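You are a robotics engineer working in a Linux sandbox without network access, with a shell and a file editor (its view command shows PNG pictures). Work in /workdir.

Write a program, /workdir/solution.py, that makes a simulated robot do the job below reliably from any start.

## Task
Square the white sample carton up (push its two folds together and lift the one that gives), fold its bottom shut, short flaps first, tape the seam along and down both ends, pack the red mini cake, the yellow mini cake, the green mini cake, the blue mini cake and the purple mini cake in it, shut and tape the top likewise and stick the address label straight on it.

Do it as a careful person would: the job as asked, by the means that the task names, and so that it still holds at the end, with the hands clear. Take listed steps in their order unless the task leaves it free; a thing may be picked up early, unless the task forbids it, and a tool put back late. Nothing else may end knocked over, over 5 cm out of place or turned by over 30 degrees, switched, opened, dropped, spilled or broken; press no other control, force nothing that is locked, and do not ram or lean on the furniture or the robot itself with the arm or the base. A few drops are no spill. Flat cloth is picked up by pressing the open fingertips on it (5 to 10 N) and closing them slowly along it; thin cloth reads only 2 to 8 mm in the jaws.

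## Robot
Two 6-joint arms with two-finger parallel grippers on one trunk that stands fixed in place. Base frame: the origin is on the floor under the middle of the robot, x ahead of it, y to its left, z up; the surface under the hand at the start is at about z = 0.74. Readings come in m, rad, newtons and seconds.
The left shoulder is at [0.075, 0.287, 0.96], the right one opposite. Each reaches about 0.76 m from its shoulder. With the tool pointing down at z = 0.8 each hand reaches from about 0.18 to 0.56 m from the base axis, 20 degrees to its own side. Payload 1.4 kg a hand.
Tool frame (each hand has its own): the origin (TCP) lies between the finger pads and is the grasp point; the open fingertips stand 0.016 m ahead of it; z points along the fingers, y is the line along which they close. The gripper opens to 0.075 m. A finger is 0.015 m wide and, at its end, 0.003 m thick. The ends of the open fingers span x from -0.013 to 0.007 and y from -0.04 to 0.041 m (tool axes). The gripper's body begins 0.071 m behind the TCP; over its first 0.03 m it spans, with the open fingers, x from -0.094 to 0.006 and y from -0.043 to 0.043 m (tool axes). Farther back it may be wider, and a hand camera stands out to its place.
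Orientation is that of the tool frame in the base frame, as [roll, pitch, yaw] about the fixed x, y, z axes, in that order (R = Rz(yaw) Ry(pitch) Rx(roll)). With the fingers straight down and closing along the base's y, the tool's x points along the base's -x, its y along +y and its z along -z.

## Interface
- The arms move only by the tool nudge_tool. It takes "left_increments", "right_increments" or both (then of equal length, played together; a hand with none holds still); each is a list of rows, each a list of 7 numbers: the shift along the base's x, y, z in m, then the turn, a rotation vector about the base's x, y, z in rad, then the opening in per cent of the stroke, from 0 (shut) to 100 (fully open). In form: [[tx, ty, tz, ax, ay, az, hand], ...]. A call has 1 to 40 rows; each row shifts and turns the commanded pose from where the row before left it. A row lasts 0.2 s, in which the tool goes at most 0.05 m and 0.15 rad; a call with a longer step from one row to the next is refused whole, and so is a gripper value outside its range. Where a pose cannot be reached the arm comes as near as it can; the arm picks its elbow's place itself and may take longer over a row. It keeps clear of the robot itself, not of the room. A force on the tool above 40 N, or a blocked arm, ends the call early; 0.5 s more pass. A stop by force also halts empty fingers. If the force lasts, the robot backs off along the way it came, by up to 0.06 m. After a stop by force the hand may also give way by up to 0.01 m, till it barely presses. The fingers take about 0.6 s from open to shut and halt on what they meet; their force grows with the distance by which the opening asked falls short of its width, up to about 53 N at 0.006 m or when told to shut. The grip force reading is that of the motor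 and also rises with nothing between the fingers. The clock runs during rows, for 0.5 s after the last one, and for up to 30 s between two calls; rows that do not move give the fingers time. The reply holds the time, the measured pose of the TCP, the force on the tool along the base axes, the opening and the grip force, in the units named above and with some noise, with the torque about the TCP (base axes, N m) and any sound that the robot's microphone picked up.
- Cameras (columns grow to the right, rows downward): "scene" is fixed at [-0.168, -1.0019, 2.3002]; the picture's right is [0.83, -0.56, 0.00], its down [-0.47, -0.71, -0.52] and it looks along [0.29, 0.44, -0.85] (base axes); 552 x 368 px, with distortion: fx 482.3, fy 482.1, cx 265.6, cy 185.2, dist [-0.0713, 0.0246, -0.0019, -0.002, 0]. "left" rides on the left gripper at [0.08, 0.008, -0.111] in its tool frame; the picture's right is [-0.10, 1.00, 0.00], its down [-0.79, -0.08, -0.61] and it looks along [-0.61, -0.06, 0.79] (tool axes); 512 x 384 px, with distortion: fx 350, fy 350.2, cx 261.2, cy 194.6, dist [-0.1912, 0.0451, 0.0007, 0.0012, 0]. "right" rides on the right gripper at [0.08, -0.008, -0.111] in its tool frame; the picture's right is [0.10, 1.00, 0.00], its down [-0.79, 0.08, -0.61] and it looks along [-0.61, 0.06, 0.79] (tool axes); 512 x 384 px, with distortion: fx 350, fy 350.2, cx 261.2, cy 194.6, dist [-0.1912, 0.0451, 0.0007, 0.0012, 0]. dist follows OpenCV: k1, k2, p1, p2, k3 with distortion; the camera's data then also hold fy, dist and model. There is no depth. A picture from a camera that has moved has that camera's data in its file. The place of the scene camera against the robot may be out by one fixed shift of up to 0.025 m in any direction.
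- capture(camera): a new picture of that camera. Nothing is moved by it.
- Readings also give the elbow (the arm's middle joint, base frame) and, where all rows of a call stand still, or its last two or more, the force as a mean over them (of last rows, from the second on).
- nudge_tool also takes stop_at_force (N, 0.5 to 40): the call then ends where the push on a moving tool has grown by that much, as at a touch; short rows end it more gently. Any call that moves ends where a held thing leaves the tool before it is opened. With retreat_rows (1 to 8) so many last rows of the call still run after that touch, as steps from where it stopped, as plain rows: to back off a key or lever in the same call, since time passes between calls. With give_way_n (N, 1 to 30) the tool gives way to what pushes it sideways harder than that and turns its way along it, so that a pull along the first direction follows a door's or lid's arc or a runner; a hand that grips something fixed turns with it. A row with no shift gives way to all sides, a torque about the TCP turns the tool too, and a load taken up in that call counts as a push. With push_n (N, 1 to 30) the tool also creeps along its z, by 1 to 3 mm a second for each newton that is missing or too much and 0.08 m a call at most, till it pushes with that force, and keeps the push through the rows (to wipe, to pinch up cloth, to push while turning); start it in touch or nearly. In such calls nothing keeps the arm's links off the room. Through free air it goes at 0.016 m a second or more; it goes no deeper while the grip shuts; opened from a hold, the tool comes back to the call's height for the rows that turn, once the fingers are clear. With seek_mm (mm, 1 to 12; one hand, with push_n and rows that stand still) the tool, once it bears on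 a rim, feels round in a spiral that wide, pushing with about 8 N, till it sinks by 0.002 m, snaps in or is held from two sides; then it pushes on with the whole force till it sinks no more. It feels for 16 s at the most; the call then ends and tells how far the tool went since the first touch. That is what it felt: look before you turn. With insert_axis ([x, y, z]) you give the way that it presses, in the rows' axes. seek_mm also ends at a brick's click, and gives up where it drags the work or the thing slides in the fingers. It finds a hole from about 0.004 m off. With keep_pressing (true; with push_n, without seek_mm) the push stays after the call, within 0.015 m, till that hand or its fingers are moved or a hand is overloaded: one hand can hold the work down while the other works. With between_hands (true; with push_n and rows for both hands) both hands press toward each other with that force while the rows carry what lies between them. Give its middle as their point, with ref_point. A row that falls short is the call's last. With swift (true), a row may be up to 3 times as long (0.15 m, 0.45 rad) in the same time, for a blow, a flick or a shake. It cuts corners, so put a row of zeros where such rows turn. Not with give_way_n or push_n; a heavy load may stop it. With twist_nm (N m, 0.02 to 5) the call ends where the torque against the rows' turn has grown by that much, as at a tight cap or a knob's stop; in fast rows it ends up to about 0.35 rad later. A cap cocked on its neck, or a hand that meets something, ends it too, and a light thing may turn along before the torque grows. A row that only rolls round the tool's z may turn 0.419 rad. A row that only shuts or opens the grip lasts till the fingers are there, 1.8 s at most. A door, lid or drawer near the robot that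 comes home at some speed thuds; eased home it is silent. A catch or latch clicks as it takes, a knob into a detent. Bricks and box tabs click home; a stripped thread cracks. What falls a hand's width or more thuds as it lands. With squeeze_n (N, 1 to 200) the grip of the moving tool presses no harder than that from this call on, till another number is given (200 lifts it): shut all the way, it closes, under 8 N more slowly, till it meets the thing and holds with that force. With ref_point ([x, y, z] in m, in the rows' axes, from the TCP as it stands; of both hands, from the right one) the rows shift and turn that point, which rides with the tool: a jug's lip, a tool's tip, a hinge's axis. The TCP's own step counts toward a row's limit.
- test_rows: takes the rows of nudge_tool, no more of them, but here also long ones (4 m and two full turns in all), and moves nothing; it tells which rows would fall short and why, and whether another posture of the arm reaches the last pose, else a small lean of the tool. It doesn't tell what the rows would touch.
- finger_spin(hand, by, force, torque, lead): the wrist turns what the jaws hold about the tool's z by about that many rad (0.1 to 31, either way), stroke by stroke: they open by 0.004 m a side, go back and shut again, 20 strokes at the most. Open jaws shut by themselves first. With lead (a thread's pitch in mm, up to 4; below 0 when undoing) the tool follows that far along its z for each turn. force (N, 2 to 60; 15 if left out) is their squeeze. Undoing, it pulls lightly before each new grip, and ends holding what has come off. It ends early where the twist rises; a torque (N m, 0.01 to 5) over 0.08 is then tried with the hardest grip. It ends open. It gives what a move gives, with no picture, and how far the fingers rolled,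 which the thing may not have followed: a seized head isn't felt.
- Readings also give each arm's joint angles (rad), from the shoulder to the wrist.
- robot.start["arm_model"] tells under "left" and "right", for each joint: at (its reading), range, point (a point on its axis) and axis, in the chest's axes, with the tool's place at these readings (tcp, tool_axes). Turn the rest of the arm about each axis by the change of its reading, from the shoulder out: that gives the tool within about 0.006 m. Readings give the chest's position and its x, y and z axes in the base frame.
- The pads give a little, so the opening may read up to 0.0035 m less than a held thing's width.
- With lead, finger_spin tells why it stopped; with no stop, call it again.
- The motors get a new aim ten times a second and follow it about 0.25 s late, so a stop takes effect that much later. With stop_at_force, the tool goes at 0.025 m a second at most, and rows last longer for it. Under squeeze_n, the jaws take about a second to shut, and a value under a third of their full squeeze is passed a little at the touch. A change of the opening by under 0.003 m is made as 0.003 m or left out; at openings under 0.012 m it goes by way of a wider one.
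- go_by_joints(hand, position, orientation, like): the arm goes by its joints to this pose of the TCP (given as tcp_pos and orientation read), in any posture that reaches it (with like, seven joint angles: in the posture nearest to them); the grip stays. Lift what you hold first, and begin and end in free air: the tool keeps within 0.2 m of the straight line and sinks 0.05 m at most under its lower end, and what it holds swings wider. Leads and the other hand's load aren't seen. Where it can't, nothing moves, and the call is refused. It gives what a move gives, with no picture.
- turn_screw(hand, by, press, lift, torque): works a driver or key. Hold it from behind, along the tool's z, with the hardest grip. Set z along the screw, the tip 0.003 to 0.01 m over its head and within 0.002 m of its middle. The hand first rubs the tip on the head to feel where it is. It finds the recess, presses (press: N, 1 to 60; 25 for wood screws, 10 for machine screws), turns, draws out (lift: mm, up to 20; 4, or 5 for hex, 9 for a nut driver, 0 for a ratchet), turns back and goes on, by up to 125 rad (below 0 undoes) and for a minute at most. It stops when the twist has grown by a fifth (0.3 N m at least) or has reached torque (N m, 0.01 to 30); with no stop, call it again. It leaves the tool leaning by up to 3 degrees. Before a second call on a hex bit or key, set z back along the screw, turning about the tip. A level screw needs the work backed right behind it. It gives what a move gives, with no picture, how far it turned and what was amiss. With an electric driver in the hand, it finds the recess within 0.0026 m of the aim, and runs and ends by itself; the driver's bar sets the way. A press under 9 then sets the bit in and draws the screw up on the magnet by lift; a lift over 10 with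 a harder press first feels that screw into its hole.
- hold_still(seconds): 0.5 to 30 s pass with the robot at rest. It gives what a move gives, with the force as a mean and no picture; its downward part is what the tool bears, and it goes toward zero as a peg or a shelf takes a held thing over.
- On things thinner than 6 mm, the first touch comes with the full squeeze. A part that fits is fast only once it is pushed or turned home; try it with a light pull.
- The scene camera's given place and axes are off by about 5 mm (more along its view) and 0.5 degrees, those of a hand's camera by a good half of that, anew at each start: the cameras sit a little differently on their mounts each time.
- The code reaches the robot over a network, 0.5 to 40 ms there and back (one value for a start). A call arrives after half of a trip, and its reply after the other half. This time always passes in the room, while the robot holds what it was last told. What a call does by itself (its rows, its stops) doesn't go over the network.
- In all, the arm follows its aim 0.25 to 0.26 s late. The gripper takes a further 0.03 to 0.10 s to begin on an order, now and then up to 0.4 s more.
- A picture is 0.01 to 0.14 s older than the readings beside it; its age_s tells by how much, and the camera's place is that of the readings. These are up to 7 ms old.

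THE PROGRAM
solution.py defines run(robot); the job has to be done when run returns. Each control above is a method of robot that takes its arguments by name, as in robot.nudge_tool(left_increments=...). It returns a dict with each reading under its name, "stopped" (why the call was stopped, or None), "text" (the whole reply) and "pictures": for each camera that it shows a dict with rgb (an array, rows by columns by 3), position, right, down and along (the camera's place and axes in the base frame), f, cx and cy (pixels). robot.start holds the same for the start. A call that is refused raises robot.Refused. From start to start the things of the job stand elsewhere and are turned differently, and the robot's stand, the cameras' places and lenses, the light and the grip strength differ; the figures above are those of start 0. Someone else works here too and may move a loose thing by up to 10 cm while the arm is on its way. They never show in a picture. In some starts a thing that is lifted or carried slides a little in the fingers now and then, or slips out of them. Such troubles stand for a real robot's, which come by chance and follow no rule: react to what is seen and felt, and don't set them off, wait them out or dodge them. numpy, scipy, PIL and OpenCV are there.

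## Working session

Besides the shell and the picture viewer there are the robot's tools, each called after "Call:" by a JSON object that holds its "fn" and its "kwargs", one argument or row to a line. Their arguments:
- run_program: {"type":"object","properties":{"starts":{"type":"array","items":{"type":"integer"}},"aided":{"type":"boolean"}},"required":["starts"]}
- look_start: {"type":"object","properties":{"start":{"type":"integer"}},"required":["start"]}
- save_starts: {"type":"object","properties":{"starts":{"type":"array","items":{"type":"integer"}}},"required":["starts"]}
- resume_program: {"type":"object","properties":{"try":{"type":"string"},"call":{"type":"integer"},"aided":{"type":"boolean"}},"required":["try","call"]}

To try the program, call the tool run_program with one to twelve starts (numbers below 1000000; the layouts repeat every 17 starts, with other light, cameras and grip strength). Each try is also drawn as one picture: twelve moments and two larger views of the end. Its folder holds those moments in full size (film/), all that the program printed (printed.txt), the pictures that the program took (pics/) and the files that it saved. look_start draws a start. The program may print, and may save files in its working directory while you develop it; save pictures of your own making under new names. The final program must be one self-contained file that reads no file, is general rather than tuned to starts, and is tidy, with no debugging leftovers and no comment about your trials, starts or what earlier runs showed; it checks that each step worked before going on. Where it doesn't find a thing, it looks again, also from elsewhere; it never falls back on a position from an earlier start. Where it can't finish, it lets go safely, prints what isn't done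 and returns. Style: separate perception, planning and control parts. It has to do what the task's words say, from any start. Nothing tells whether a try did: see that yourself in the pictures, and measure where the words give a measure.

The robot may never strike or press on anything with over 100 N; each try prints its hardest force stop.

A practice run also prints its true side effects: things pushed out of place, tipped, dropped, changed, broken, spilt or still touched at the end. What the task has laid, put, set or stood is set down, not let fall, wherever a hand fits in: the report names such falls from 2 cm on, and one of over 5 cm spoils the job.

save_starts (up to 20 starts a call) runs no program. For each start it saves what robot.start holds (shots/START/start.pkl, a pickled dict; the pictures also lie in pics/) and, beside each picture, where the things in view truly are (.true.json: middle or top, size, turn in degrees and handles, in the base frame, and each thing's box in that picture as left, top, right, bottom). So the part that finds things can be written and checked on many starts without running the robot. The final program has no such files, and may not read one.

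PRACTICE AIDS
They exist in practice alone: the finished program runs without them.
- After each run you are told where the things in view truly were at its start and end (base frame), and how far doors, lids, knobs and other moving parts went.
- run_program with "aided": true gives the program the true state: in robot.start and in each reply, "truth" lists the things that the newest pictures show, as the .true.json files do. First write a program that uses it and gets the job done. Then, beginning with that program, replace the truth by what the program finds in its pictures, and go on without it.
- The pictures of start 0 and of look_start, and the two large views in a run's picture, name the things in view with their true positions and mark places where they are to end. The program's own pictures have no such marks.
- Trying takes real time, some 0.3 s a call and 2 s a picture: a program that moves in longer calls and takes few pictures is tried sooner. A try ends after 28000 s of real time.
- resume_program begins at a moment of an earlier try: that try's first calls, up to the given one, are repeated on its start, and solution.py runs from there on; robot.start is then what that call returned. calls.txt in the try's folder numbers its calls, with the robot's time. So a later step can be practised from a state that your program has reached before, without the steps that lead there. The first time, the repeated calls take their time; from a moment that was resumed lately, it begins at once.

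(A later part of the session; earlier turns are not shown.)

```bash
cd /workdir/dev; sed -n 418,600p job.py; grep -n "def plan_packing" -B22 -A48 plans.py
```

```text
        return holds(self.carton, name, self.seen) or any(holds(self.carton, name, self.look_inside(*spot)) for spot in spots)

    def pack(self, name):
        """Set a cake down in the carton with the right hand; one that is out of that hand's reach is fetched nearer first."""
        arms = self.arms
        if name not in self.things and self.is_packed(name):
            return
        self.spread()
        paths, setting = plan_packing(arms, self.carton, COLOURS.index(name))

        def merits():
            return np.minimum(setting, cake_merits(arms, "right", name, self.known(name).T).max(1) + 0.04)

        enough = min(0.09, setting.max() - 0.02)
        if merits().max() < enough:
            self.move_cake(name, self.carton.points(), setting > enough)
        self.park("left")
        tilt = best(range(len(paths)), merits(), "pack the %s cake" % name, 0.2, -0.0002 * np.abs(CAKE_TILTS))
        entry, above, low, there, clear = paths[tilt]
        self.pick_cake("right", name, tilt)
        self.still_in_place(self.look_inside())
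        arms.travel({"right": entry}, speed=0.16, turn=0.55)
        self.arrive("right", above, speed=0.1)
        arms.bias["right"] = (arms.aimed("right") - above)[:3, 3]
        arms.track([{"right": [Step(T)]} for T in (low, there, raised(there, -0.004))], speed=0.06)
        del self.loads["right"]
        arms.let_go("right", 0.066)
        self.go("right", clear, entry, speed=0.1)
        arms.grip("right", STROKE, 1, squeeze_n=200)
        self.see_carton()
        confirm(self.is_packed(name), "the %s cake does not show in the carton" % name)

    def take_label(self):
        """Peel the label off its feeder by its free end, which the slanting fingers bend upward. Returns the tool's pose in the label's frame."""
        arms = self.arms
        self.known("feeder")
        self.drag_to_site(plan_labelling_site, TOP_SPOTS, 6)
        self.park("right")
        label = self.see("feeder", "left", 0.33).T
        confirm(shows_label(label, self.seen), "there is no label on the feeder")
        grip = best(LABEL_GRIPS, label_merits(arms, self.carton), "take the label", 0.15, -0.001 * np.arange(len(LABEL_GRIPS)))
        arms.travel({"left": shifted(label @ grip, -0.04 * label[:3, 0])}, 0.035)
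        self.go("left", label @ grip, speed=0.04)
        pinch = raised(label @ grip, Feeder.OVERHANG * abs(grip[0, 1]))
        self.arrive("left", pinch, speed=0.04)
        self.go("left", pinch)  # takes the strain off the joints, which the closing fingers would shake loose
        arms.grip("left", 0, 5)
        self.go("left", *[shifted(label @ grip, rise * EZ - back * label[:3, 0]) for rise, back in ((0.018, 0.005), (0.05, 0.03))], speed=0.025)
        self.go("left", shifted(label @ grip, 0.14 * EZ - 0.06 * label[:3, 0]), speed=0.06)
        confirm(arms.width("left") > 0.0001 or not shows_label(label, self.look(["left"])), "the label has stayed on the feeder")
        arms.take("left", carried(inv(grip), balls((-0.03, 0, -0.015), (0.03, 0, -0.055), 0.04, 2)))
        return grip

    def lay_label(self, grip):
        """Lower the label onto the carton, free end first; the right hand holds that end while the left lets go."""
        arms = self.arms
        for _ in range(3):
            carton = self.carton
            arms.travel({"left": label_on(carton, 0, 0.1) @ grip}, speed=0.12, turn=0.4)
            if separation(self.see_carton(hands=["right"]), carton) < 0.02:
                break
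        self.arrive("left", label_on(carton, 0, 0.075, 5) @ grip, speed=0.05)
        offset = (arms.aimed("left") - label_on(carton, 0, 0.075, 5) @ grip)[:3, 3]
        self.go("left", *[shifted(label_on(carton, 0, height, pitch) @ grip, offset) for height, pitch in ((0.04, 15), (0.012, 12))], speed=0.03)
        arms.take("left", NOTHING)
        dab = plan_press(arms, "right", carton, 0.015, alone=False)
        arms.travel({"right": raised(dab, 0.05)}, 0)
        self.go("right", dab, Step(dab, -8 * EZ), speed=0.05)
        arms.grip("left", 0.014)
        self.go("left", label_on(carton, 0.05, 0.012, 12) @ grip, speed=0.02)
        self.go("left", label_on(carton, 0.07, 0.07, 20) @ grip)
        self.go("right", dab, raised(dab, 0.05))

    def is_labelled(self):
        """Whether, in the last look at the carton, something hides the middle of its tape."""
        return taped_share(self.carton, self.seen, -0.055, 0.025) < 0.25

    def stick_label(self):
        """Lay the label along the seam and press it on from end to end."""
        self.see_carton()
        if not self.is_labelled():
            self.lay_label(self.take_label())
        self.park("left")
        for x in (0.028, -0.015, -0.055):
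            dab = plan_press(self.arms, "right", self.carton, x, 0.04)
            self.arms.travel({"right": raised(dab, 0.04)}, 0.04)
            self.go("right", dab, Step(dab, -7 * EZ), dab, raised(dab, 0.04), speed=0.06)
        self.see_carton()
        confirm(self.is_labelled(), "the label does not show on the carton")

    # ---- the whole job -------------------------------------------------------------
    def steps(self):
        return [("find the things", self.survey), ("square the carton up", self.upend), ("fold and tape its bottom", self.close),
                ("turn it over", self.turn_over), *[("pack the %s cake" % name, functools.partial(self.pack, name)) for name in COLOURS],
                ("shut and tape the top", self.close), ("stick the label on", self.stick_label)]

    def attempt(self, step, tries=6):
        """Take a step, again after each trouble, and with smaller margins where there is no room. Returns whether it worked.
        Whatever the trouble is, the hands let go and draw back."""
        self.arms.leeway = 0.0
        for self.retry in range(tries):
            try:
                step()
                return True
            except Exception as trouble:
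                print("Trouble: %s." % trouble)
                self.arms.leeway += 0.03 * isinstance(trouble, Cramped)
            try:
                self.recover()
            except Exception as trouble:
                print("Trouble in drawing back: %s." % trouble)
        return False


def run(robot):
    job = Job(robot)
    left_to_do = [what for what, _ in itertools.dropwhile(lambda step: job.attempt(step[1]), job.steps())]
    for what, step in (("put the tape gun back", job.return_gun), ("draw the hands back", functools.partial(job.park, *SIDE))):
        if not job.attempt(step, 3):
            left_to_do.append(what)
    print("Not done: %s." % "; ".join(left_to_do) if left_to_do else "The carton is packed, taped and labelled.")
340-    """A free spot for a cake clear of the zone's points, where it can be taken again (given tilts: by the right hand with one of them).
341-    Returns the hand that carries it there, the tilt of its grip and its pose at the spot."""
342-    cake, others = arms.things[name], [other for other in arms.things if other not in (name, "table")]
343-    spots = [on_table((x, y)) for x in np.arange(0.22, 0.62, 0.025) for y in np.arange(-0.1, 0.34, 0.025)]
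344-    spots = [T for T in spots if arms.things["bench"].inside(T[:3, 3]) > 0.05 and cake.moved_to(T).blocks()[0].distance(zone).min() > 0.03
345-             and clearance(arms, T[:3, 3] + np.outer((0.02, 0.075), EZ), others) > Cake.RADIUS + 0.022]
346-    spots.sort(key=lambda T: norm(T[:2, 3] - (0.33, -0.1)) + 0.3 * norm(T[:3, 3] - cake.T[:3, 3]))
347-    taking, found = {hand: cake_merits(arms, hand, name, cake.T).max(1) for hand in SIDE}, (-9,)
348-    for T in spots:
349-        for hand in [hand for hand in SIDE if taking[hand].max() > found[0]]:
350-            setting = cake_merits(arms, hand, name, T)
351-            merits = np.minimum(np.minimum(taking[hand], setting.max(1)), 0.15) - 0.0002 * np.abs(CAKE_TILTS)
352-            retaking = later_merit(arms, name, T) - 0.05 if tilts is None else cake_merits(arms, "right", name, T)[tilts].max()
353-            merit, tilt = min(merits.max(), retaking), merits.argmax()
354-            if merit > found[0]:
355-                found = (merit, hand, tilt, T @ cake_grips([CAKE_TILTS[tilt]], CAKE_YAWS)[setting[tilt].argmax()])
356-        if found[0] > 0.08:
357-            break
358-    require(found[0], "move the %s cake" % name)
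359-    return found[1:]
360-
361-
362:def plan_packing(arms, carton, number):
363-    """For each tilt of the grip, the right hand's roomiest way to lower a cake into the carton and slide it along the floor to the
364-    spot of that number. Returns paths of the tool and their merits."""
365-    first, last, y = CAKE_SPOTS[number]
366-    leans = np.array([pose((0, 0, 0.02 + 0.022 * np.sin(lean * DEG)), expm(heading(way) * lean * DEG)) @ pose((0, 0, -0.02))
367-                      for lean, count in ((0, 1), (8, 6), (15, 8)) for way in np.arange(count) * 2 * PI / count])
368-    held = leans[None] @ cake_grips(CAKE_TILTS, CAKE_YAWS)[:, None]
369-    paths = np.array([carton.T @ pose(vec(*place) + FLOOR * EZ) @ held for place in (
370-        (0.7 * first, 0, 0.12), (first, y, 0.052), (first, y, 0.006), (last, y, 0.004), (last, y, 0.04))])
371-    beside = carton.blocks([key for key in carton.flaps if key[0] == -1])
372-    beside += [Drum(carton.T @ pose((*spot[1:], FLOOR)), Cake.RADIUS + 0.002, (0, Cake.HEIGHT)) for spot in CAKE_SPOTS[:number]]
373-    merits = np.min([arms.merits("right", poses, 0.066, ("carton", *COLOURS), beside, ends=0) for poses in paths], 0)
374-    merits = (np.minimum(merits, 0.25) + leans[:, 2, 2] - 1).reshape(len(CAKE_TILTS), -1)
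375-    return paths.reshape(len(paths), len(merits), -1, 4, 4).swapaxes(0, 1)[np.arange(len(merits)), :, merits.argmax(1)], merits.max(1)
376-
377-
378-# ---- label --------------------------------------------------------------------------
379-PEEL_TWIST = 1 * DEG  # how far the label turns in the fingers as it is peeled off
380-LABEL_GRIPS = np.array([pose((0.001 - Feeder.LABEL[0] / 2, 0, 0), ry(pitch * DEG) @ frame(heading(skew * DEG), y=flip * EZ))
381-                        for skew in (0, -15, 15, -30, 30, -42) for pitch in (20, 30) for flip in (1, -1)])
382-
383-
384-def label_on(carton, back=0.0, height=0.0, pitch=0.0):
385-    """The frame of the label as it is brought onto the middle of the carton's top, held at its left end."""
386-    half = Feeder.LABEL[0] / 2
387-    return carton.T @ pose((-half - 0.015 - back, 0, TOP + height), rz(PEEL_TWIST) @ ry(pitch * DEG)) @ pose((half, 0, 0))
388-
389-
390-def label_merits(arms, carton):
391-    """Merits of the grips for peeling the label off beside this carton and for laying it on."""
392-    label = arms.things["feeder"].T
393-    taking, laying = np.array([[label, shifted(label, -0.04 * label[:3, 0])],
394-                               [label_on(carton, 0, 0.012, 12), label_on(carton, 0.07, 0.07, 20)]])[:, :, None] @ LABEL_GRIPS
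395-    with arms.supposing({"carton": carton}):
396-        return np.minimum(arms.merits("left", taking, 0.035, ("feeder",), ends=0), arms.merits("left", laying, 0.035, ("carton",), ends=0)).min(0)
397-
398-
399-def plan_labelling_site(arms, carton):
400-    """The carton where it stands, or as much farther from the feeder as the left hand needs."""
401-    others = [name for name in arms.things if name not in ("carton", "table")]
402-    sites = [carton] + [carton.moved_to(shifted(carton.T, -shift * EY)) for shift in (0.04, 0.07, 0.1)]
403-    merits = [min(label_merits(arms, site).max(), 10 * clearance(arms, site.points(), others)) for site in sites]
404-    return best(sites, merits, "take the label", 0.05, -0.01 * np.arange(len(sites)))
405-
406-
407-# ---- tape gun -----------------------------------------------------------------------
408-def gun_grip(slant, along_handle, flip, lean=0):
409-    """The tool on the handle of the lying gun, slanted along it and leaning across it (degrees)."""
410-    return pose((along_handle, 0.033, -0.007), rx(-lean * DEG) @ frame(vec(np.sin(slant * DEG), 0, -np.cos(slant * DEG)), x=flip * EX))
```

```bash
cd /workdir/dev; grep -n "class Cake" -A48 things.py; grep -n "^def holds" -A28 finders.py; grep -n "^def find(" -B2 -A40 finders.py; grep -n "CAKE_" *.py | grep -v "^x\|^dry\|^drive" | head -40
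```

```text
271:class Cake(Thing):
272-    """A mini cake; its frame lies in the middle of its base."""
273-    RADIUS, HEIGHT, MIDDLE, SIZE, TURN = 0.0275, 0.04, vec(0, 0, 0.02), 0.06, 0
274-    MASS, CENTRE, THICKNESS = 0.015, MIDDLE, 0.03
275-    BALLS = np.array([np.r_[0.009 * heading(a)[:2], 0.02, 0.02] for a in np.arange(4) * PI / 2])
276-
277-    def __init__(self, T, colour):
278-        super().__init__(T)
279-        self.colour = colour
280-
281-    def blocks(self):
282-        return [Drum(self.T, self.RADIUS, (0, self.HEIGHT))]
283-
284-    def solids(self):
285-        return [Drum(self.T, 0.0255, (0.026, 0.037), self.colour), Drum(self.T, 0.008, (0.03, 0.0372), self.colour),
286-                Drum(self.T, 0.0272, (0.009, 0.027), "white")]
287-
288-
289-class Feeder(Thing):
290-    """The label feeder; its frame lies in the middle of the label, x from the free end inward."""
291-    LABEL, OVERHANG, HEIGHT, MIDDLE = vec(0.114, 0.076), 0.025, 0.075, vec(0.02, 0, -0.02)
292-
293-    def blocks(self):
294-        return [Block(self.T, (-0.033, 0.087), (-0.06, 0.06), (-self.HEIGHT, 0)), self.solids()[1]]
295-
296-    def solids(self):
297-        return [Block(self.T, (-0.026, 0.081), (-0.058, 0.058), (-self.HEIGHT, -0.001), "black"),
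298-                Block(self.T, (-0.057, 0.057), (-0.038, 0.038), (-0.0005, 0), "white")]
299-
300-
301-class Bench(Thing):
302-    """The table top; its frame lies on the near edge, x inward."""
303-
304-    def inside(self, points):
305-        """How far points lie behind the near edge."""
306-        return tf(inv(self.T), points)[..., 0]
307-
308-    def blocks(self):
309-        return [Block(self.T, (0.68, 1), (-1, 1), (0, 0.2))]
310-
311-
312-class Board(Thing):
313-    """The board with the instructions; its frame lies in the middle of its foot, x away from the robot."""
314-
315-    def blocks(self):
316-        return [Block(self.T @ pose(R=ry(12 * DEG)), (0, 0.2), (-0.23, 0.23), (-0.1, 0.33))]
317-
318-
319-def separation(a, b):
325:def holds(carton, colour, evidences):
326-    """Whether the top of a cake shows inside the open carton."""
327-    return share(colour, evidences, carton.T @ pose((FLOOR + 0.035) * EZ), (-0.115, 0.115), (-0.08, 0.08)) > 0.015
328-
329-
330-def shows_label(T, evidences):
331-    return share("white", evidences, T, (-0.02, 0.05), (-0.03, 0.03)) > 0.4
332-
333-
334-def taped_share(carton, evidences, first, last):
335-    """The share of the seam between two places along it on which tape shows."""
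336-    return share("tape", evidences, carton.T @ pose(TOP * EZ), (first, last), (-0.007, 0.008))
337-
338-
339-def taped_depth(carton, evidences, side):
340-    """How far the tape reaches down an end wall."""
341-    wall = carton.T @ pose((side * END, 0, TOP), frame(side * EX, x=-EZ))
342-    depths = np.arange(0.015, 0.05, 0.003)
343-    return next((depth for depth in depths if share("tape", evidences, wall, (depth, depth + 0.001), (-0.05, 0.05)) < 0.25), depths[-1])
182-
183-
184:def find(thing, evidences, reach=0.12, turn=35 * DEG, shown=0.6):
185-    """A rigid thing near where it is thought to be, or None."""
186-    found = rough_places(thing, evidences, (reach, reach), min(turn, thing.TURN), 2)
187-    for step, blur in ((0.004, 3), (0.001, 1.2)):
188-        found = [nudged(thing, evidences, step, blur) for thing in found]
189-    thing = max(found, key=lambda thing: agreement(thing, evidences, 1.2))
190-    return thing if likeness(thing, evidences, shown) > 0.6 else None
191-
192-
193-def find_nose(nose, grip, evidences):
194-    """The nose of the gun in the hand, or None. Between the fingers the gun may lean about their closing line, and slide."""
195-    for reach, step, blur in ((0.03, 0.003, 3), (0.004, 0.001, 1.2)):
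196-        plane = nose.T @ pose(grip[:3, 3], rx(PI / 2))
197-        moves = plane @ slides(vec(0, 0, 0), around(reach, step), [0], around(reach, step) / grip[0, 3]) @ inv(plane)
198-        nose = nose.moved_to(moves[agreement(nose, evidences, blur, moves).argmax()] @ nose.T)
199-    return nose if likeness(nose, evidences, 0.3) > 0.6 else None
200-
201-
202-def seam_offset(carton, evidences):
203-    """How far to the side of its known place the right end of the seam shows, which is the camera's own error."""
204-    seen = nudged(nudged(carton, evidences, 0.002, 2), evidences, 0.001, 1.3)
205-    return np.clip(tf(inv(carton.T), seen.at(END, 0, 0))[1], -0.006, 0.006) * carton.T[:3, 1]
206-
207-
208-def reshaped(carton, expected, evidences, reach, turn, step, blur):
209-    """The carton with the shear and the flap angles, within a reach of its own, that agree best with the pictures."""
210-    def worth(variant):
211-        surprise = sum(abs(variant.flaps[key] - expected.flaps[key]) for key in variant.flaps) + abs(variant.shear - expected.shear)
212-        return agreement(variant, evidences, blur) - 0.002 * surprise
213-
214-    if carton.shut:
215-        return nudged(carton.closed(), evidences, step, blur)
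216-    shears = np.unique(np.minimum(carton.shear + around(reach / 2.5, turn / 1.5), FLAT))
217-    variants = [carton.sheared(shear) for shear in shears]
218-    if carton.lies and abs(carton.shear) < 60 * DEG:  # its upper wall shows best, and stands as high for a lean to either side
219-        variants += [carton.sheared(shear, from_above=True) for shear in (*shears, -carton.shear)]
220-    carton = max((nudged(variant, evidences, step, blur) for variant in variants), key=worth)
221-    for key in () if carton.shear > 60 * DEG else LONG_FLAPS + SHORT_FLAPS:
222-        angles = np.unique(np.clip(carton.flaps[key] + around(reach, turn), -60 * DEG, (80 if key in LONG_FLAPS else 104) * DEG))
223-        carton = max((carton.folded({key: angle}) for angle in angles), key=worth)
224-    return nudged(carton, evidences, step, blur)
job.py:417:        spots = (CAKE_SPOTS[COLOURS.index(name)][1:], (0.05, 0.05), (-0.02, -0.07))
job.py:435:        tilt = best(range(len(paths)), merits(), "pack the %s cake" % name, 0.2, -0.0002 * np.abs(CAKE_TILTS))
plans.py:316:CAKE_OPENING, CAKE_TILTS, CAKE_YAWS = 0.075, (-50, -40, -30, -20, -10, 0, 10, 20), range(0, 360, 15)
plans.py:317:CAKE_SPOTS = ((-0.076, -0.08, 0.04), (-0.076, -0.08, -0.04), (-0.012, -0.028, 0.04), (-0.012, -0.028, -0.04), (0.028, 0.012, 0))
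plans.py:322:    poses = T @ cake_grips(CAKE_TILTS, CAKE_YAWS)
plans.py:323:    table = np.minimum(*(arms.merits(hand, P, CAKE_OPENING, (name,), ends=0) * 1.5 for P in (pose(0.008 * EZ) @ poses, pose(0.06 * EZ) @ poses)))
plans.py:324:    return table.reshape(len(CAKE_TILTS), -1)
plans.py:351:            merits = np.minimum(np.minimum(taking[hand], setting.max(1)), 0.15) - 0.0002 * np.abs(CAKE_TILTS)
plans.py:355:                found = (merit, hand, tilt, T @ cake_grips([CAKE_TILTS[tilt]], CAKE_YAWS)[setting[tilt].argmax()])
plans.py:365:    first, last, y = CAKE_SPOTS[number]
plans.py:368:    held = leans[None] @ cake_grips(CAKE_TILTS, CAKE_YAWS)[:, None]
plans.py:372:    beside += [Drum(carton.T @ pose((*spot[1:], FLOOR)), Cake.RADIUS + 0.002, (0, Cake.HEIGHT)) for spot in CAKE_SPOTS[:number]]
plans.py:374:    merits = (np.minimum(merits, 0.25) + leans[:, 2, 2] - 1).reshape(len(CAKE_TILTS), -1)
worker.py:214:        arms, grips = self.arms, cake_grips([CAKE_TILTS[tilt]], CAKE_YAWS)
worker.py:219:            arms.travel({hand: raised(cake.T @ grip, 0.06)}, CAKE_OPENING)
```

```bash
cd /workdir; ls; D=$(ls -d */111_start5007 2>/dev/null); echo $D; cat $D/printed.txt; sed -n 435,475p $D/calls.txt | cut -c1-260; ls $D/pics | awk -F_ '$1>=440 && $1<=600' | grep png | tr '\n' ' '
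```

```text
dev
old
pics
runs
shots
solution.py
start0
tmp
runs/111_start5007
Trouble: an arm was stopped on its way: stopped in row 24 (right hand): the held thing left the tool; the commanded pose is now the measured one.
The carton is packed, taped and labelled.
435 813.6 s nudge_tool
436 815.5 s nudge_tool
437 816.5 s nudge_tool
438 819.9 s nudge_tool
439 820.9 s hold_still
440 820.9 s capture
441 820.9 s capture
442 829.0 s nudge_tool
443 832.0 s nudge_tool
444 833.0 s hold_still
445 833.0 s capture
446 834.4 s nudge_tool
447 835.3 s nudge_tool
448 836.0 s nudge_tool
449 836.8 s nudge_tool
450 840.3 s nudge_tool
451 841.8 s nudge_tool
452 844.9 s nudge_tool
453 845.9 s hold_still
454 845.9 s capture
455 852.6 s nudge_tool
456 853.5 s nudge_tool
457 854.2 s nudge_tool
458 855.3 s nudge_tool
459 856.4 s nudge_tool
460 857.2 s nudge_tool
461 858.3 s nudge_tool
462 862.1 s nudge_tool
463 862.8 s go_by_joints
464 863.5 s go_by_joints
465 864.3 s nudge_tool
466 865.2 s nudge_tool
467 868.9 s nudge_tool
468 869.9 s hold_still
469 869.9 s capture
470 869.9 s capture
471 875.3 s nudge_tool
472 876.4 s hold_still
473 876.4 s capture
474 880.0 s nudge_tool
475 884.3 s nudge_tool
446_right.png 458_left.png 459_right.png 464_right.png 472_right.png 487_left.png 488_right.png 492_right.png 501_right.png 517_left.png 518_right.png 521_right.png 525_right.png 532_right.png 547_left.png 548_right.png 565_left.png 566_right.png 583_left.png 584_right.png 
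```

```bash
cd /workdir/dev; cat sheet.py | head -30; ls ../runs/111_start5007/pics | grep png | awk -F_ '$1>=420 && $1<=475' | tr '\n' ' '; ./py sheet.py ../runs/111_start5007/pics /workdir/tmp/s1.png 3 1.0 446_right 458_left 459_right 464_right 472_right 532_right; cat py; cat peek.py; cat go.sh; cat stub.py; sed -n 310,340p plans.py
```

```text
"""sheet.py DIR out cols scale name...: contact sheet of pictures"""
import sys,cv2,numpy as np,glob,os
d,out,cols,sc=sys.argv[1],sys.argv[2],int(sys.argv[3]),float(sys.argv[4])
fs=[f for n in sys.argv[5:] for f in sorted(glob.glob('/workdir/runs/%s/%s*.png'%(d,n if '/' in n else 'pics/'+n)))]
W,H=int(512*sc),int(384*sc); ims=[]
for f in fs:
    im=cv2.resize(cv2.imread(f),(W,H),interpolation=cv2.INTER_AREA); cv2.putText(im,os.path.basename(f)[:-4],(3,14),0,.5,(255,0,255),1); ims.append(im)
ims+=[np.zeros((H,W,3),np.uint8)]*(-len(ims)%cols)
cv2.imwrite('/workdir/tmp/'+out,np.vstack([np.hstack(ims[k:k+cols]) for k in range(0,len(ims),cols)]))
431_left.png 432_right.png 437_right.png 446_right.png 458_left.png 459_right.png 464_right.png 472_right.png Traceback (most recent call last):
  File "/workdir/dev/sheet.py", line 9, in <module>
    cv2.imwrite('/workdir/tmp/'+out,np.vstack([np.hstack(ims[k:k+cols]) for k in range(0,len(ims),cols)]))
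                                    ~~~~~~~~~^^^^^^^^^^^^^^^^^^^^^^^^^^^^^^^^^^^^^^^^^^^^^^^^^^^^^^^^^^^^
    return _nx.concatenate(arrs, 0, dtype=dtype, casting=casting)
           ~~~~~~~~~~~~~~~^^^^^^^^^^^^^^^^^^^^^^^^^^^^^^^^^^^^^^^
ValueError: need at least one array to concatenate
#!/bin/bash
cd /workdir/dev; PYTHONPATH=/workdir/dev:$PYTHONPATH python "$@" 2>&1 | sed "s/np.float64//g; s/np.int64//g"
from drive import *
def run(robot,ck='/workdir/runs/099_start391/ck_051_upend.pkl'):
    M=pickle.load(open(ck,'rb'))['arms']['model']; tr={}
    for cam in ('left','right','scene'):
        r=robot.capture(camera=cam); tr.update({t['name'].replace('white sample ','').replace('carton ',''):t for t in r.get('truth',[])})
    c=tr['carton']; F=inv(on_table(c['centre'],c['yaw']*DEG)); r=robot.start
    for h in SIDE:
        T=F@M[h].true_pose(np.delete(r[h+'_joint angles'],2)); print(h,tf(T,TIP)*1000,'z',T[:3,2],'F',(F[:3,:3]@r[h+'_contact_force']).round())
    print(c['centre'],c['yaw'],{k:t['now'] for k,t in tr.items() if 'wall' in k})
#!/bin/bash
# go.sh [checkpoint-glob] [until]: write the dev stub
ck=None; [ -n "$1" ] && [ "$1" != - ] && ck="'$(ls /workdir/runs/$1 | tail -1)'"
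un=None; [ -n "$2" ] && un="'$2'"
printf "import sys\nsys.path.insert(0,'/workdir/dev')\nimport drive\ndef run(robot): drive.run(robot,$ck,$un,${3:-5})\n" > /workdir/solution.py; tail -1 /workdir/solution.py
from lab2 import *
class R0: start=pickle.load(open('/workdir/shots/3/start.pkl','rb'))
arms=Mover(R0)
def att(T):
    z=T[:3,2]; a=azimuth(z); p=np.arcsin(-z[2]); R=(rz(a)@ry(p-PI/2)@FINGERS_DOWN).T@T[:3,:3]
    return tuple(round(x/DEG) for x in (a,p,azimuth(R[:,0])))
def carried(T,b): return np.c_[tf(T,b[:,:3]),b[:,3]]
# ---- cakes --------------------------------------------------------------------------
def cake_grips(tilts, yaws):
    """Poses of the tool in a cake's frame: the fingers close level, and the tool tilts about that line."""
    return np.array([pose((0, 0, 0.029), rz(yaw * DEG) @ ry(tilt * DEG) @ FINGERS_DOWN) for tilt in tilts for yaw in yaws])


CAKE_OPENING, CAKE_TILTS, CAKE_YAWS = 0.075, (-50, -40, -30, -20, -10, 0, 10, 20), range(0, 360, 15)
CAKE_SPOTS = ((-0.076, -0.08, 0.04), (-0.076, -0.08, -0.04), (-0.012, -0.028, 0.04), (-0.012, -0.028, -0.04), (0.028, 0.012, 0))


def cake_merits(arms, hand, name, T):
    """Merits by (tilt, yaw) of the grips on a cake that stands at T."""
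    poses = T @ cake_grips(CAKE_TILTS, CAKE_YAWS)
    table = np.minimum(*(arms.merits(hand, P, CAKE_OPENING, (name,), ends=0) * 1.5 for P in (pose(0.008 * EZ) @ poses, pose(0.06 * EZ) @ poses)))
    return table.reshape(len(CAKE_TILTS), -1)


def later_merit(arms, name, T):
    """The merit of the best grip of either hand on a cake at T, once the open carton stands at its site."""
    with arms.supposing({"carton": ready_to_pack(standing_site(arms, FOLDING_YAW))}):
        return max(cake_merits(arms, hand, name, T).max() for hand in SIDE)


def hemmed_in(arms, name):
    """Whether a cake had better be fetched before the carton stands in the way."""
    T = arms.things[name].T
    return later_merit(arms, name, T) < min(0.12, max(cake_merits(arms, hand, name, T).max() for hand in SIDE) - 0.02)


def plan_cake_move(arms, name, zone, tilts=None):
    """A free spot for a cake clear of the zone's points, where it can be taken again (given tilts: by the right hand with one of them).
```

```bash
cd /workdir/dev; sed -n 1,183p finders.py; sed -n 226,324p finders.py
```

```text
from views import *


# =====================================================================================
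# Perception: finding the things
# =====================================================================================
HUES = {"red": (0, 14, 0.5), "brown": (30, 9, 0.56), "yellow": (47, 9, 0.56), "green": (100, 32, 0.3),
        "blue": (225, 18, 0.52), "purple": (302, 26, 0.33), "wood": (35, 14, 0.18), "tape": (32, 11, 0.38)}
WOOD = vec(0.96, 0.85, 0.72)
SOUGHT = {"gun": Gun.lying_at((0, 0), 0), "carton": lying_carton((0, 0), -PI / 2, FLAT), "feeder": Feeder(on_table((0, 0), 0, Feeder.HEIGHT)),
          **{colour: Cake(on_table((0, 0)), colour) for colour in COLOURS}}


class Palette:
    """What white looks like to a hand's camera, by the wood and the white card on the table, and which pixels the open gripper covers."""

    def __init__(self, views):
        grid = plane_grid(on_table((0, 0)), (0.3, 0.7), (-0.8, 0.4), 0.01)
        rgb = np.concatenate([view.sample(view.rgb, view.project(grid)).reshape(-1, 3) for view in views]) + 1.0
        rgb = rgb[rgb[:, 0] > 100]
        hues = rgb / rgb[:, 1:2]

        def like(colour, within=0.04):
            return np.linalg.norm(hues / colour * colour[1] - 1, axis=1) < within

        wood = max(rgb[::len(rgb) // 150], key=lambda wood: like(wood).sum() + like(wood / WOOD).sum())
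        self.white = np.median(rgb[like(wood, 0.08)], 0) / WOOD
        value = np.sort([(view.rgb / self.white).max(2) for view in views], 0)
        dark = cv2.morphologyEx(((value[-2] < 0.5) & (value[-4] < 0.4)).astype(np.uint8), cv2.MORPH_CLOSE, np.ones((15, 15)))
        self.gripper = cv2.dilate(dark, np.ones((9, 9))) > 0


class Evidence:
    """What the pixels of a view say about colours and edges. Dark pixels on the spheres (of the other arm) say nothing."""

    def __init__(self, view, palette, spheres=None, on_wood=None):
        self.view, self.maps = view, {}
        self.rgb = cv2.GaussianBlur((view.rgb / palette.white).astype(np.float32), (0, 0), 0.7)
        height, width = self.rgb.shape[:2]
        pixels = np.mgrid[1.5:height:4, 1.5:width:4][::-1].transpose(1, 2, 0)
        rays = view.rays(pixels.reshape(-1, 2))
        rays /= np.linalg.norm(rays, axis=1)[:, None]

        def as_image(values):
            return cv2.resize(values.reshape(pixels.shape[:2]).astype(np.float32), (width, height))

        hidden = palette.gripper
        if spheres is not None:
            centres, radii = spheres[0][0] - view.eye, spheres[1] + 0.008
            behind = (rays @ centres.T > np.sqrt(np.maximum((centres ** 2).sum(1) - radii ** 2, 0))).any(1)
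            hidden = hidden | (cv2.dilate(as_image(behind) * (self.rgb.max(2) < 0.5), np.ones((9, 9))) > 0)
        self.known = np.pad(~hidden[3:-3, 3:-3], 3).astype(np.float32)
        ground = view.eye + rays * ((TABLE_Z - view.eye[2]) / np.minimum(rays[:, 2:], -1e-6))
        self.on_wood = 1.0 if on_wood is None else as_image(on_wood(ground))

    def colour(self, name):
        """An image that is 1 where the view speaks for this colour and -1 where it speaks against it."""
        if name not in self.maps:
            hue, saturation, value = cv2.split(cv2.cvtColor(self.rgb, cv2.COLOR_RGB2HSV))
            if name == "white":
                pale = saturation < 0.18
                verdict = np.where(pale, 0.15 + 0.85 * self.on_wood, np.minimum(self.colour("brown"), 0)) * (value > 0.28)
            elif name == "black":
                verdict = np.where((value < 0.45) & (saturation * value < 0.15), 1, -1)
            else:
                middle, spread, least = HUES[name]
                verdict = np.where((np.abs(wrap(hue - middle, 360)) < spread) & (saturation > least) & (saturation * value > 0.07), 1, -1)
            self.maps[name] = (verdict * self.known).astype(np.float32)
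        return self.maps[name]

    def shades(self, blur):
        """Brightness, warmth and greenness, blurred."""
        if blur not in self.maps:
            mixture = np.array([[0.3, 0.4, 0.3], [1.5, 0, -1.5], [-0.75, 1.5, -0.75]], np.float32)
            self.maps[blur] = cv2.GaussianBlur(cv2.transform(np.log(self.rgb + 0.08), mixture), (0, 0), blur)
        return self.maps[blur]

    def colour_at(self, name, points):
        """The verdicts on a colour at points given by (row, column, xyz)."""
        return self.view.sample(self.colour(name), self.view.project(points))

    def edges_at(self, pieces, blur):
        """How clearly pieces of edge, given by (row, column, end, xyz), show; below 0 where they do not."""
        ends = self.view.project(pieces).astype(np.float32)
        first, along = ends[:, :, 0], ends[:, :, 1] - ends[:, :, 0]
        across = along[..., ::-1] * np.float32([1, -1]) * (blur / (np.linalg.norm(along, axis=-1, keepdims=True) + 1e-6))
        spots = [first + part * along for part in (0.15, 0.5, 0.85)]
        steps = np.array([self.view.sample(self.shades(blur), uv + across) - self.view.sample(self.shades(blur), uv - across) for uv in spots])
        contrast = np.maximum(np.linalg.norm(steps.mean(0), axis=-1) - 0.7 * np.sqrt(steps.var(0).sum(-1)), 0)
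        return (contrast / (contrast + 0.12) - 0.2) * self.view.sample(self.known, spots[0]) * self.view.sample(self.known, spots[2])


class Outline:
    """Spots on the faces and pieces of the edges of a thing that can be seen from an eye."""
    EDGE_WIDTH = 0.04

    def __init__(self, thing, eye, solids=None, count=26):
        solids = solids or thing.solids()
        step = 2 * thing.SIZE / count
        screen = pose(thing.middle, frame(thing.middle - eye, x=(0.31, 0.53, 0.17)))
        rays = plane_grid(screen, (-thing.SIZE, thing.SIZE), (-thing.SIZE, thing.SIZE), step).reshape(-1, 3) - eye
        pieces = np.concatenate([solid.edges() for solid in solids])
        reach = np.array([solid.hit(eye, np.r_[rays, pieces.mean(1) - eye]) for solid in solids])
        nearest, colours = reach.min(0), np.array([solid.colour for solid in solids])[reach[:, :len(rays)].argmin(0)]
        self.pieces, nearest = pieces[nearest[len(rays):] > 0.998], nearest[:len(rays)]
        self.spots = {colour: eye + rays[chosen] * nearest[chosen, None] for colour in set(colours)
                      for chosen in [(colours == colour) & np.isfinite(nearest)] if chosen.any()}
        self.area = step ** 2
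        ends = (self.pieces - eye) @ screen[:3, :3]
        ends = ends[..., :2] / ends[..., 2:]
        length = np.linalg.norm(ends[:, 1] - ends[:, 0], axis=1) + 1e-9
        along, offset = (ends[:, 1] - ends[:, 0]) / length[:, None], ends.mean(1)[:, None] - ends.mean(1)
        overlap = ((along @ along.T) ** 8 * np.exp(-((offset * along[:, ::-1] * (1, -1)).sum(2) / 0.012) ** 2)
                   * np.maximum(1 - np.abs((offset * along).sum(2)) / length, 0))
        self.edge_areas = self.EDGE_WIDTH * np.minimum(length * norm(thing.middle - eye), 0.04) / np.maximum(overlap.sum(1), 1)

    def agreement(self, evidence, moves, blur=None):
        """For each of the moves, the area (m2) of the thing that the evidence then speaks for; with a blur, edges count too."""
        def after(points):
            return (points.reshape(-1, 3) @ moves[:, :3, :3].transpose(0, 2, 1) + moves[:, None, :3, 3]).reshape(len(moves), *points.shape)

        total = self.area * sum(evidence.colour_at(colour, after(spots)).sum(1) for colour, spots in self.spots.items())
        if blur and len(self.pieces):
            total = total + evidence.edges_at(after(self.pieces), blur) @ self.edge_areas
        return total


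def slides(about, xs, ys, angles):
    """All moves along the table by these shifts and turns."""
    x, y, angle = (values.ravel() for values in np.meshgrid(xs, ys, angles))
    moves = np.tile(np.eye(4), (len(x), 1, 1))
    moves[:, :3, :3] = turns(2, angle)
    moves[:, :3, 3] = about - moves[:, :3, :3] @ about + np.c_[x, y, 0 * x]
    return moves


def around(reach, step):
    return np.arange(-round(reach / step), round(reach / step) + 1) * step


def agreement(thing, evidences, blur, moves=np.eye(4)[None]):
    solids = thing.solids()
    return sum(Outline(thing, evidence.view.eye, solids).agreement(evidence, moves, blur) for evidence in evidences)


def nudged(thing, evidences, step, blur):
    """The thing slid to the nearest place where it agrees best with the pictures."""
    for _ in range(3):
        steps = around(2 * step, step)
        moves = slides(thing.middle, steps, steps, steps / (0.6 * thing.SIZE) if thing.TURN else [0])
        last, thing = thing, thing.moved_to(moves[agreement(thing, evidences, blur, moves).argmax()] @ thing.T)
        if separation(last, thing) < 1.9 * step:
            break
    return thing


def rough_places(thing, evidences, reach, turn, count, eye=None, free=None):
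    """The likeliest distinct places of a thing, by colours alone, within a reach (x, y) and a turn of where it is thought to be."""
    step = 0.008 + 0.04 * thing.SIZE
    moves = slides(thing.middle, around(reach[0], step), around(reach[1], step), around(turn, step / (0.6 * thing.SIZE)))
    if free:
        moves = moves[free((moves @ np.r_[thing.middle, 1])[:, :3])]
    scores = np.zeros(len(moves))
    for evidence in evidences:
        outline = Outline(thing, evidence.view.eye if eye is None else eye, count=18)
        shown = np.flatnonzero(evidence.view.shows(evidence.view.project((moves @ np.r_[thing.middle, 1])[:, :3]), -80))
        for chosen in np.array_split(shown, len(shown) // 2000 + 1) if len(shown) else ():
            scores[chosen] += outline.agreement(evidence, moves[chosen])
    marks, places = np.concatenate([moves @ np.r_[thing.middle + 0.5 * thing.SIZE * side * EX, 1] for side in (-1, 1)], 1), []
    for _ in range(count):
        places.append(thing.moved_to(moves[scores.argmax()] @ thing.T))
        scores[np.linalg.norm(marks - marks[scores.argmax()], axis=1) < 3 * step] = -9
    return places


def likeness(thing, evidences, shown=0.6):
    """The share of a thing's surface that has its colours, of what the pictures show; that counts as no less than `shown` of one view."""
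    spots = [(evidence, colour, points[None]) for evidence in evidences for colour, points in Outline(thing, evidence.view.eye).spots.items()]
    fitting = np.concatenate([evidence.colour_at(colour, points)[0] > 0 for evidence, colour, points in spots])
    visible = sum(evidence.view.sample(evidence.known, evidence.view.project(points)).sum() for evidence, _, points in spots)
    return fitting.sum() / max(visible, shown * len(fitting) / len(evidences))



def find_carton(guesses, evidences):
    """The carton, starting from guesses of its state; the first is the likeliest."""
    results = []
    for guess in guesses:
        found = [nudged(carton, evidences, 0.006, 4) for carton in [guess] + rough_places(guess, evidences, (0.13, 0.13), 35 * DEG, 2)]
        carton = max(found, key=lambda carton: agreement(carton, evidences, 4))
        for reach, turn, step, blur in ((48, 8, 0.004, 3), (32, 4, 0.002, 2), (4, 2, 0.001, 1.3)):
            carton = reshaped(carton, guess, evidences, reach * DEG, turn * DEG, step, blur)
        results.append(carton)
    return max(results, key=lambda carton: agreement(carton, evidences, 1.3) + 0.005 * (carton is results[0])
               + 0.05 * carton.shut * taped_share(carton, evidences, -0.115, 0.115))


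def find_border(evidences, T, reach, turn, half_length, inner, outer):
    """The frame, near T, of a straight border on the table with one colour (name, sign) behind it and another before it."""
    moves = T @ slides(vec(0, 0, 0), around(reach[0], 0.005), around(reach[1], 0.02), around(turn, 0.004 / half_length))
    band = np.array([(x, y, 0, 1) for x in (0.003, 0.012, 0.03) for y in np.linspace(-half_length, half_length, 14)])
    scores = 0
    for (colour, sign), side in ((inner, 1), (outer, -1)):
        points = ((band * (side, 1, 1, 1)) @ moves.transpose(0, 2, 1))[..., :3]
        scores = scores + sign * np.tanh(sum(evidence.colour_at(colour, points) for evidence in evidences) / 2).sum(1)
    return moves[scores.argmax()]


def showing(evidences, point):
    return [evidence for evidence in evidences if evidence.view.shows(evidence.view.project(point), -30)]


def has_left(thing, evidence):
    """Whether bare wood shows where a thing is thought to be."""
    spots = Outline(thing, evidence.view.eye).spots
    return np.concatenate([(evidence.colour_at("wood", points[None]) > 0) & (evidence.colour_at(colour, points[None]) < 0)
                           for colour, points in spots.items()], 1).mean() > 0.45


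def edge_fit(thing, evidences):
    """How clearly, on average, the edges of a thing show at about the place where it is thought to be; near 0 if it is not there."""
    thing, total, shown = nudged(thing, evidences, 0.002, 3), 0, 0
    for evidence in evidences:
        outline = Outline(thing, evidence.view.eye)
        clearness = evidence.edges_at(outline.pieces[None], 2)[0]
        total, shown = total + clearness @ outline.edge_areas, shown + (clearness != 0) @ outline.edge_areas
    return total / max(shown, 0.02)


def find_moved(things, evidences):
    """Those of the named things that have left their places and show elsewhere."""
    moved_things = {}
    for name, thing in things.items():
        views = [evidence for evidence in evidences if has_left(thing, evidence)]
        found = find(thing, views, shown=0.8) if views else None
        if found and separation(found, thing) > 0.02:
            moved_things[name] = found
    return moved_things


def stays(thing, evidences):
    """Whether what little the pictures show of a thing is where it is thought to be."""
    return likeness(thing, evidences, 0.05) > 0.6


def handle_outline(T, evidence):
    """Where red shows on and around the handle of a gun at T."""
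    return evidence.colour_at("red", plane_grid(T @ pose(0.016 * EZ), (-0.31, -0.12), (0.01, 0.056), 0.001)) > 0


def find_anywhere(thing, evidences, bench, others):
    """A rigid thing anywhere on the bench beside the other things, from views of the whole table, or None."""
    def free(points):
        return np.all([np.abs(bench.inside(points) - 0.3) < 0.3] + [block.distance(points) > 0.018 for other in others for block in other.blocks()], 0)

    thing = thing.moved_to(shifted(thing.T, np.r_[vec(0.48, -0.2) - thing.middle[:2], 0]))
    places = rough_places(thing, evidences, (0.32, 0.68), thing.TURN, 3 if thing.TURN else 6, thing.middle + 2 * EZ, free)
    found = [find(place, showing(evidences, place.middle), 0.02, 10 * DEG) for place in places if showing(evidences, place.middle)]
    return max((thing for thing in found if thing and free(thing.middle)),
               key=lambda thing: agreement(thing, showing(evidences, thing.middle), 1.2), default=None)


def find_things(evidences):
    """Whatever views of the whole table show of the things as they are laid out for the job."""
    bench = Bench(find_border(evidences, on_table((0.28, -0.2)), (0.2, 0), 16 * DEG, 0.55, ("wood", 1), ("wood", -1)))
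    board = Board(find_border(evidences, bench.T @ pose((0.52, 0, 0)), (0.08, 0.22), 12 * DEG, 0.2, ("white", 1), ("wood", 1)))
    things = {"bench": bench, "board": board}
    for name, thing in SOUGHT.items():
        thing = find_anywhere(thing, evidences, bench, things.values())
        if thing:
            things[name] = thing
    return things


def share(colour, evidences, T, x_range, y_range):
    """The share of a rectangle in the xy plane of T that has the colour, in the view from its z side that shows most of that.
    Up to half of the rectangle may be hidden."""
    grid = plane_grid(T, x_range, y_range, 0.003)
    return max([(evidence.colour_at(colour, grid) > 0).mean() / max(evidence.view.sample(evidence.known, evidence.view.project(grid)).mean(), 0.5)
                for evidence in evidences if unit(evidence.view.eye - T[:3, 3]) @ T[:3, 2] > 0.2], default=0)
```

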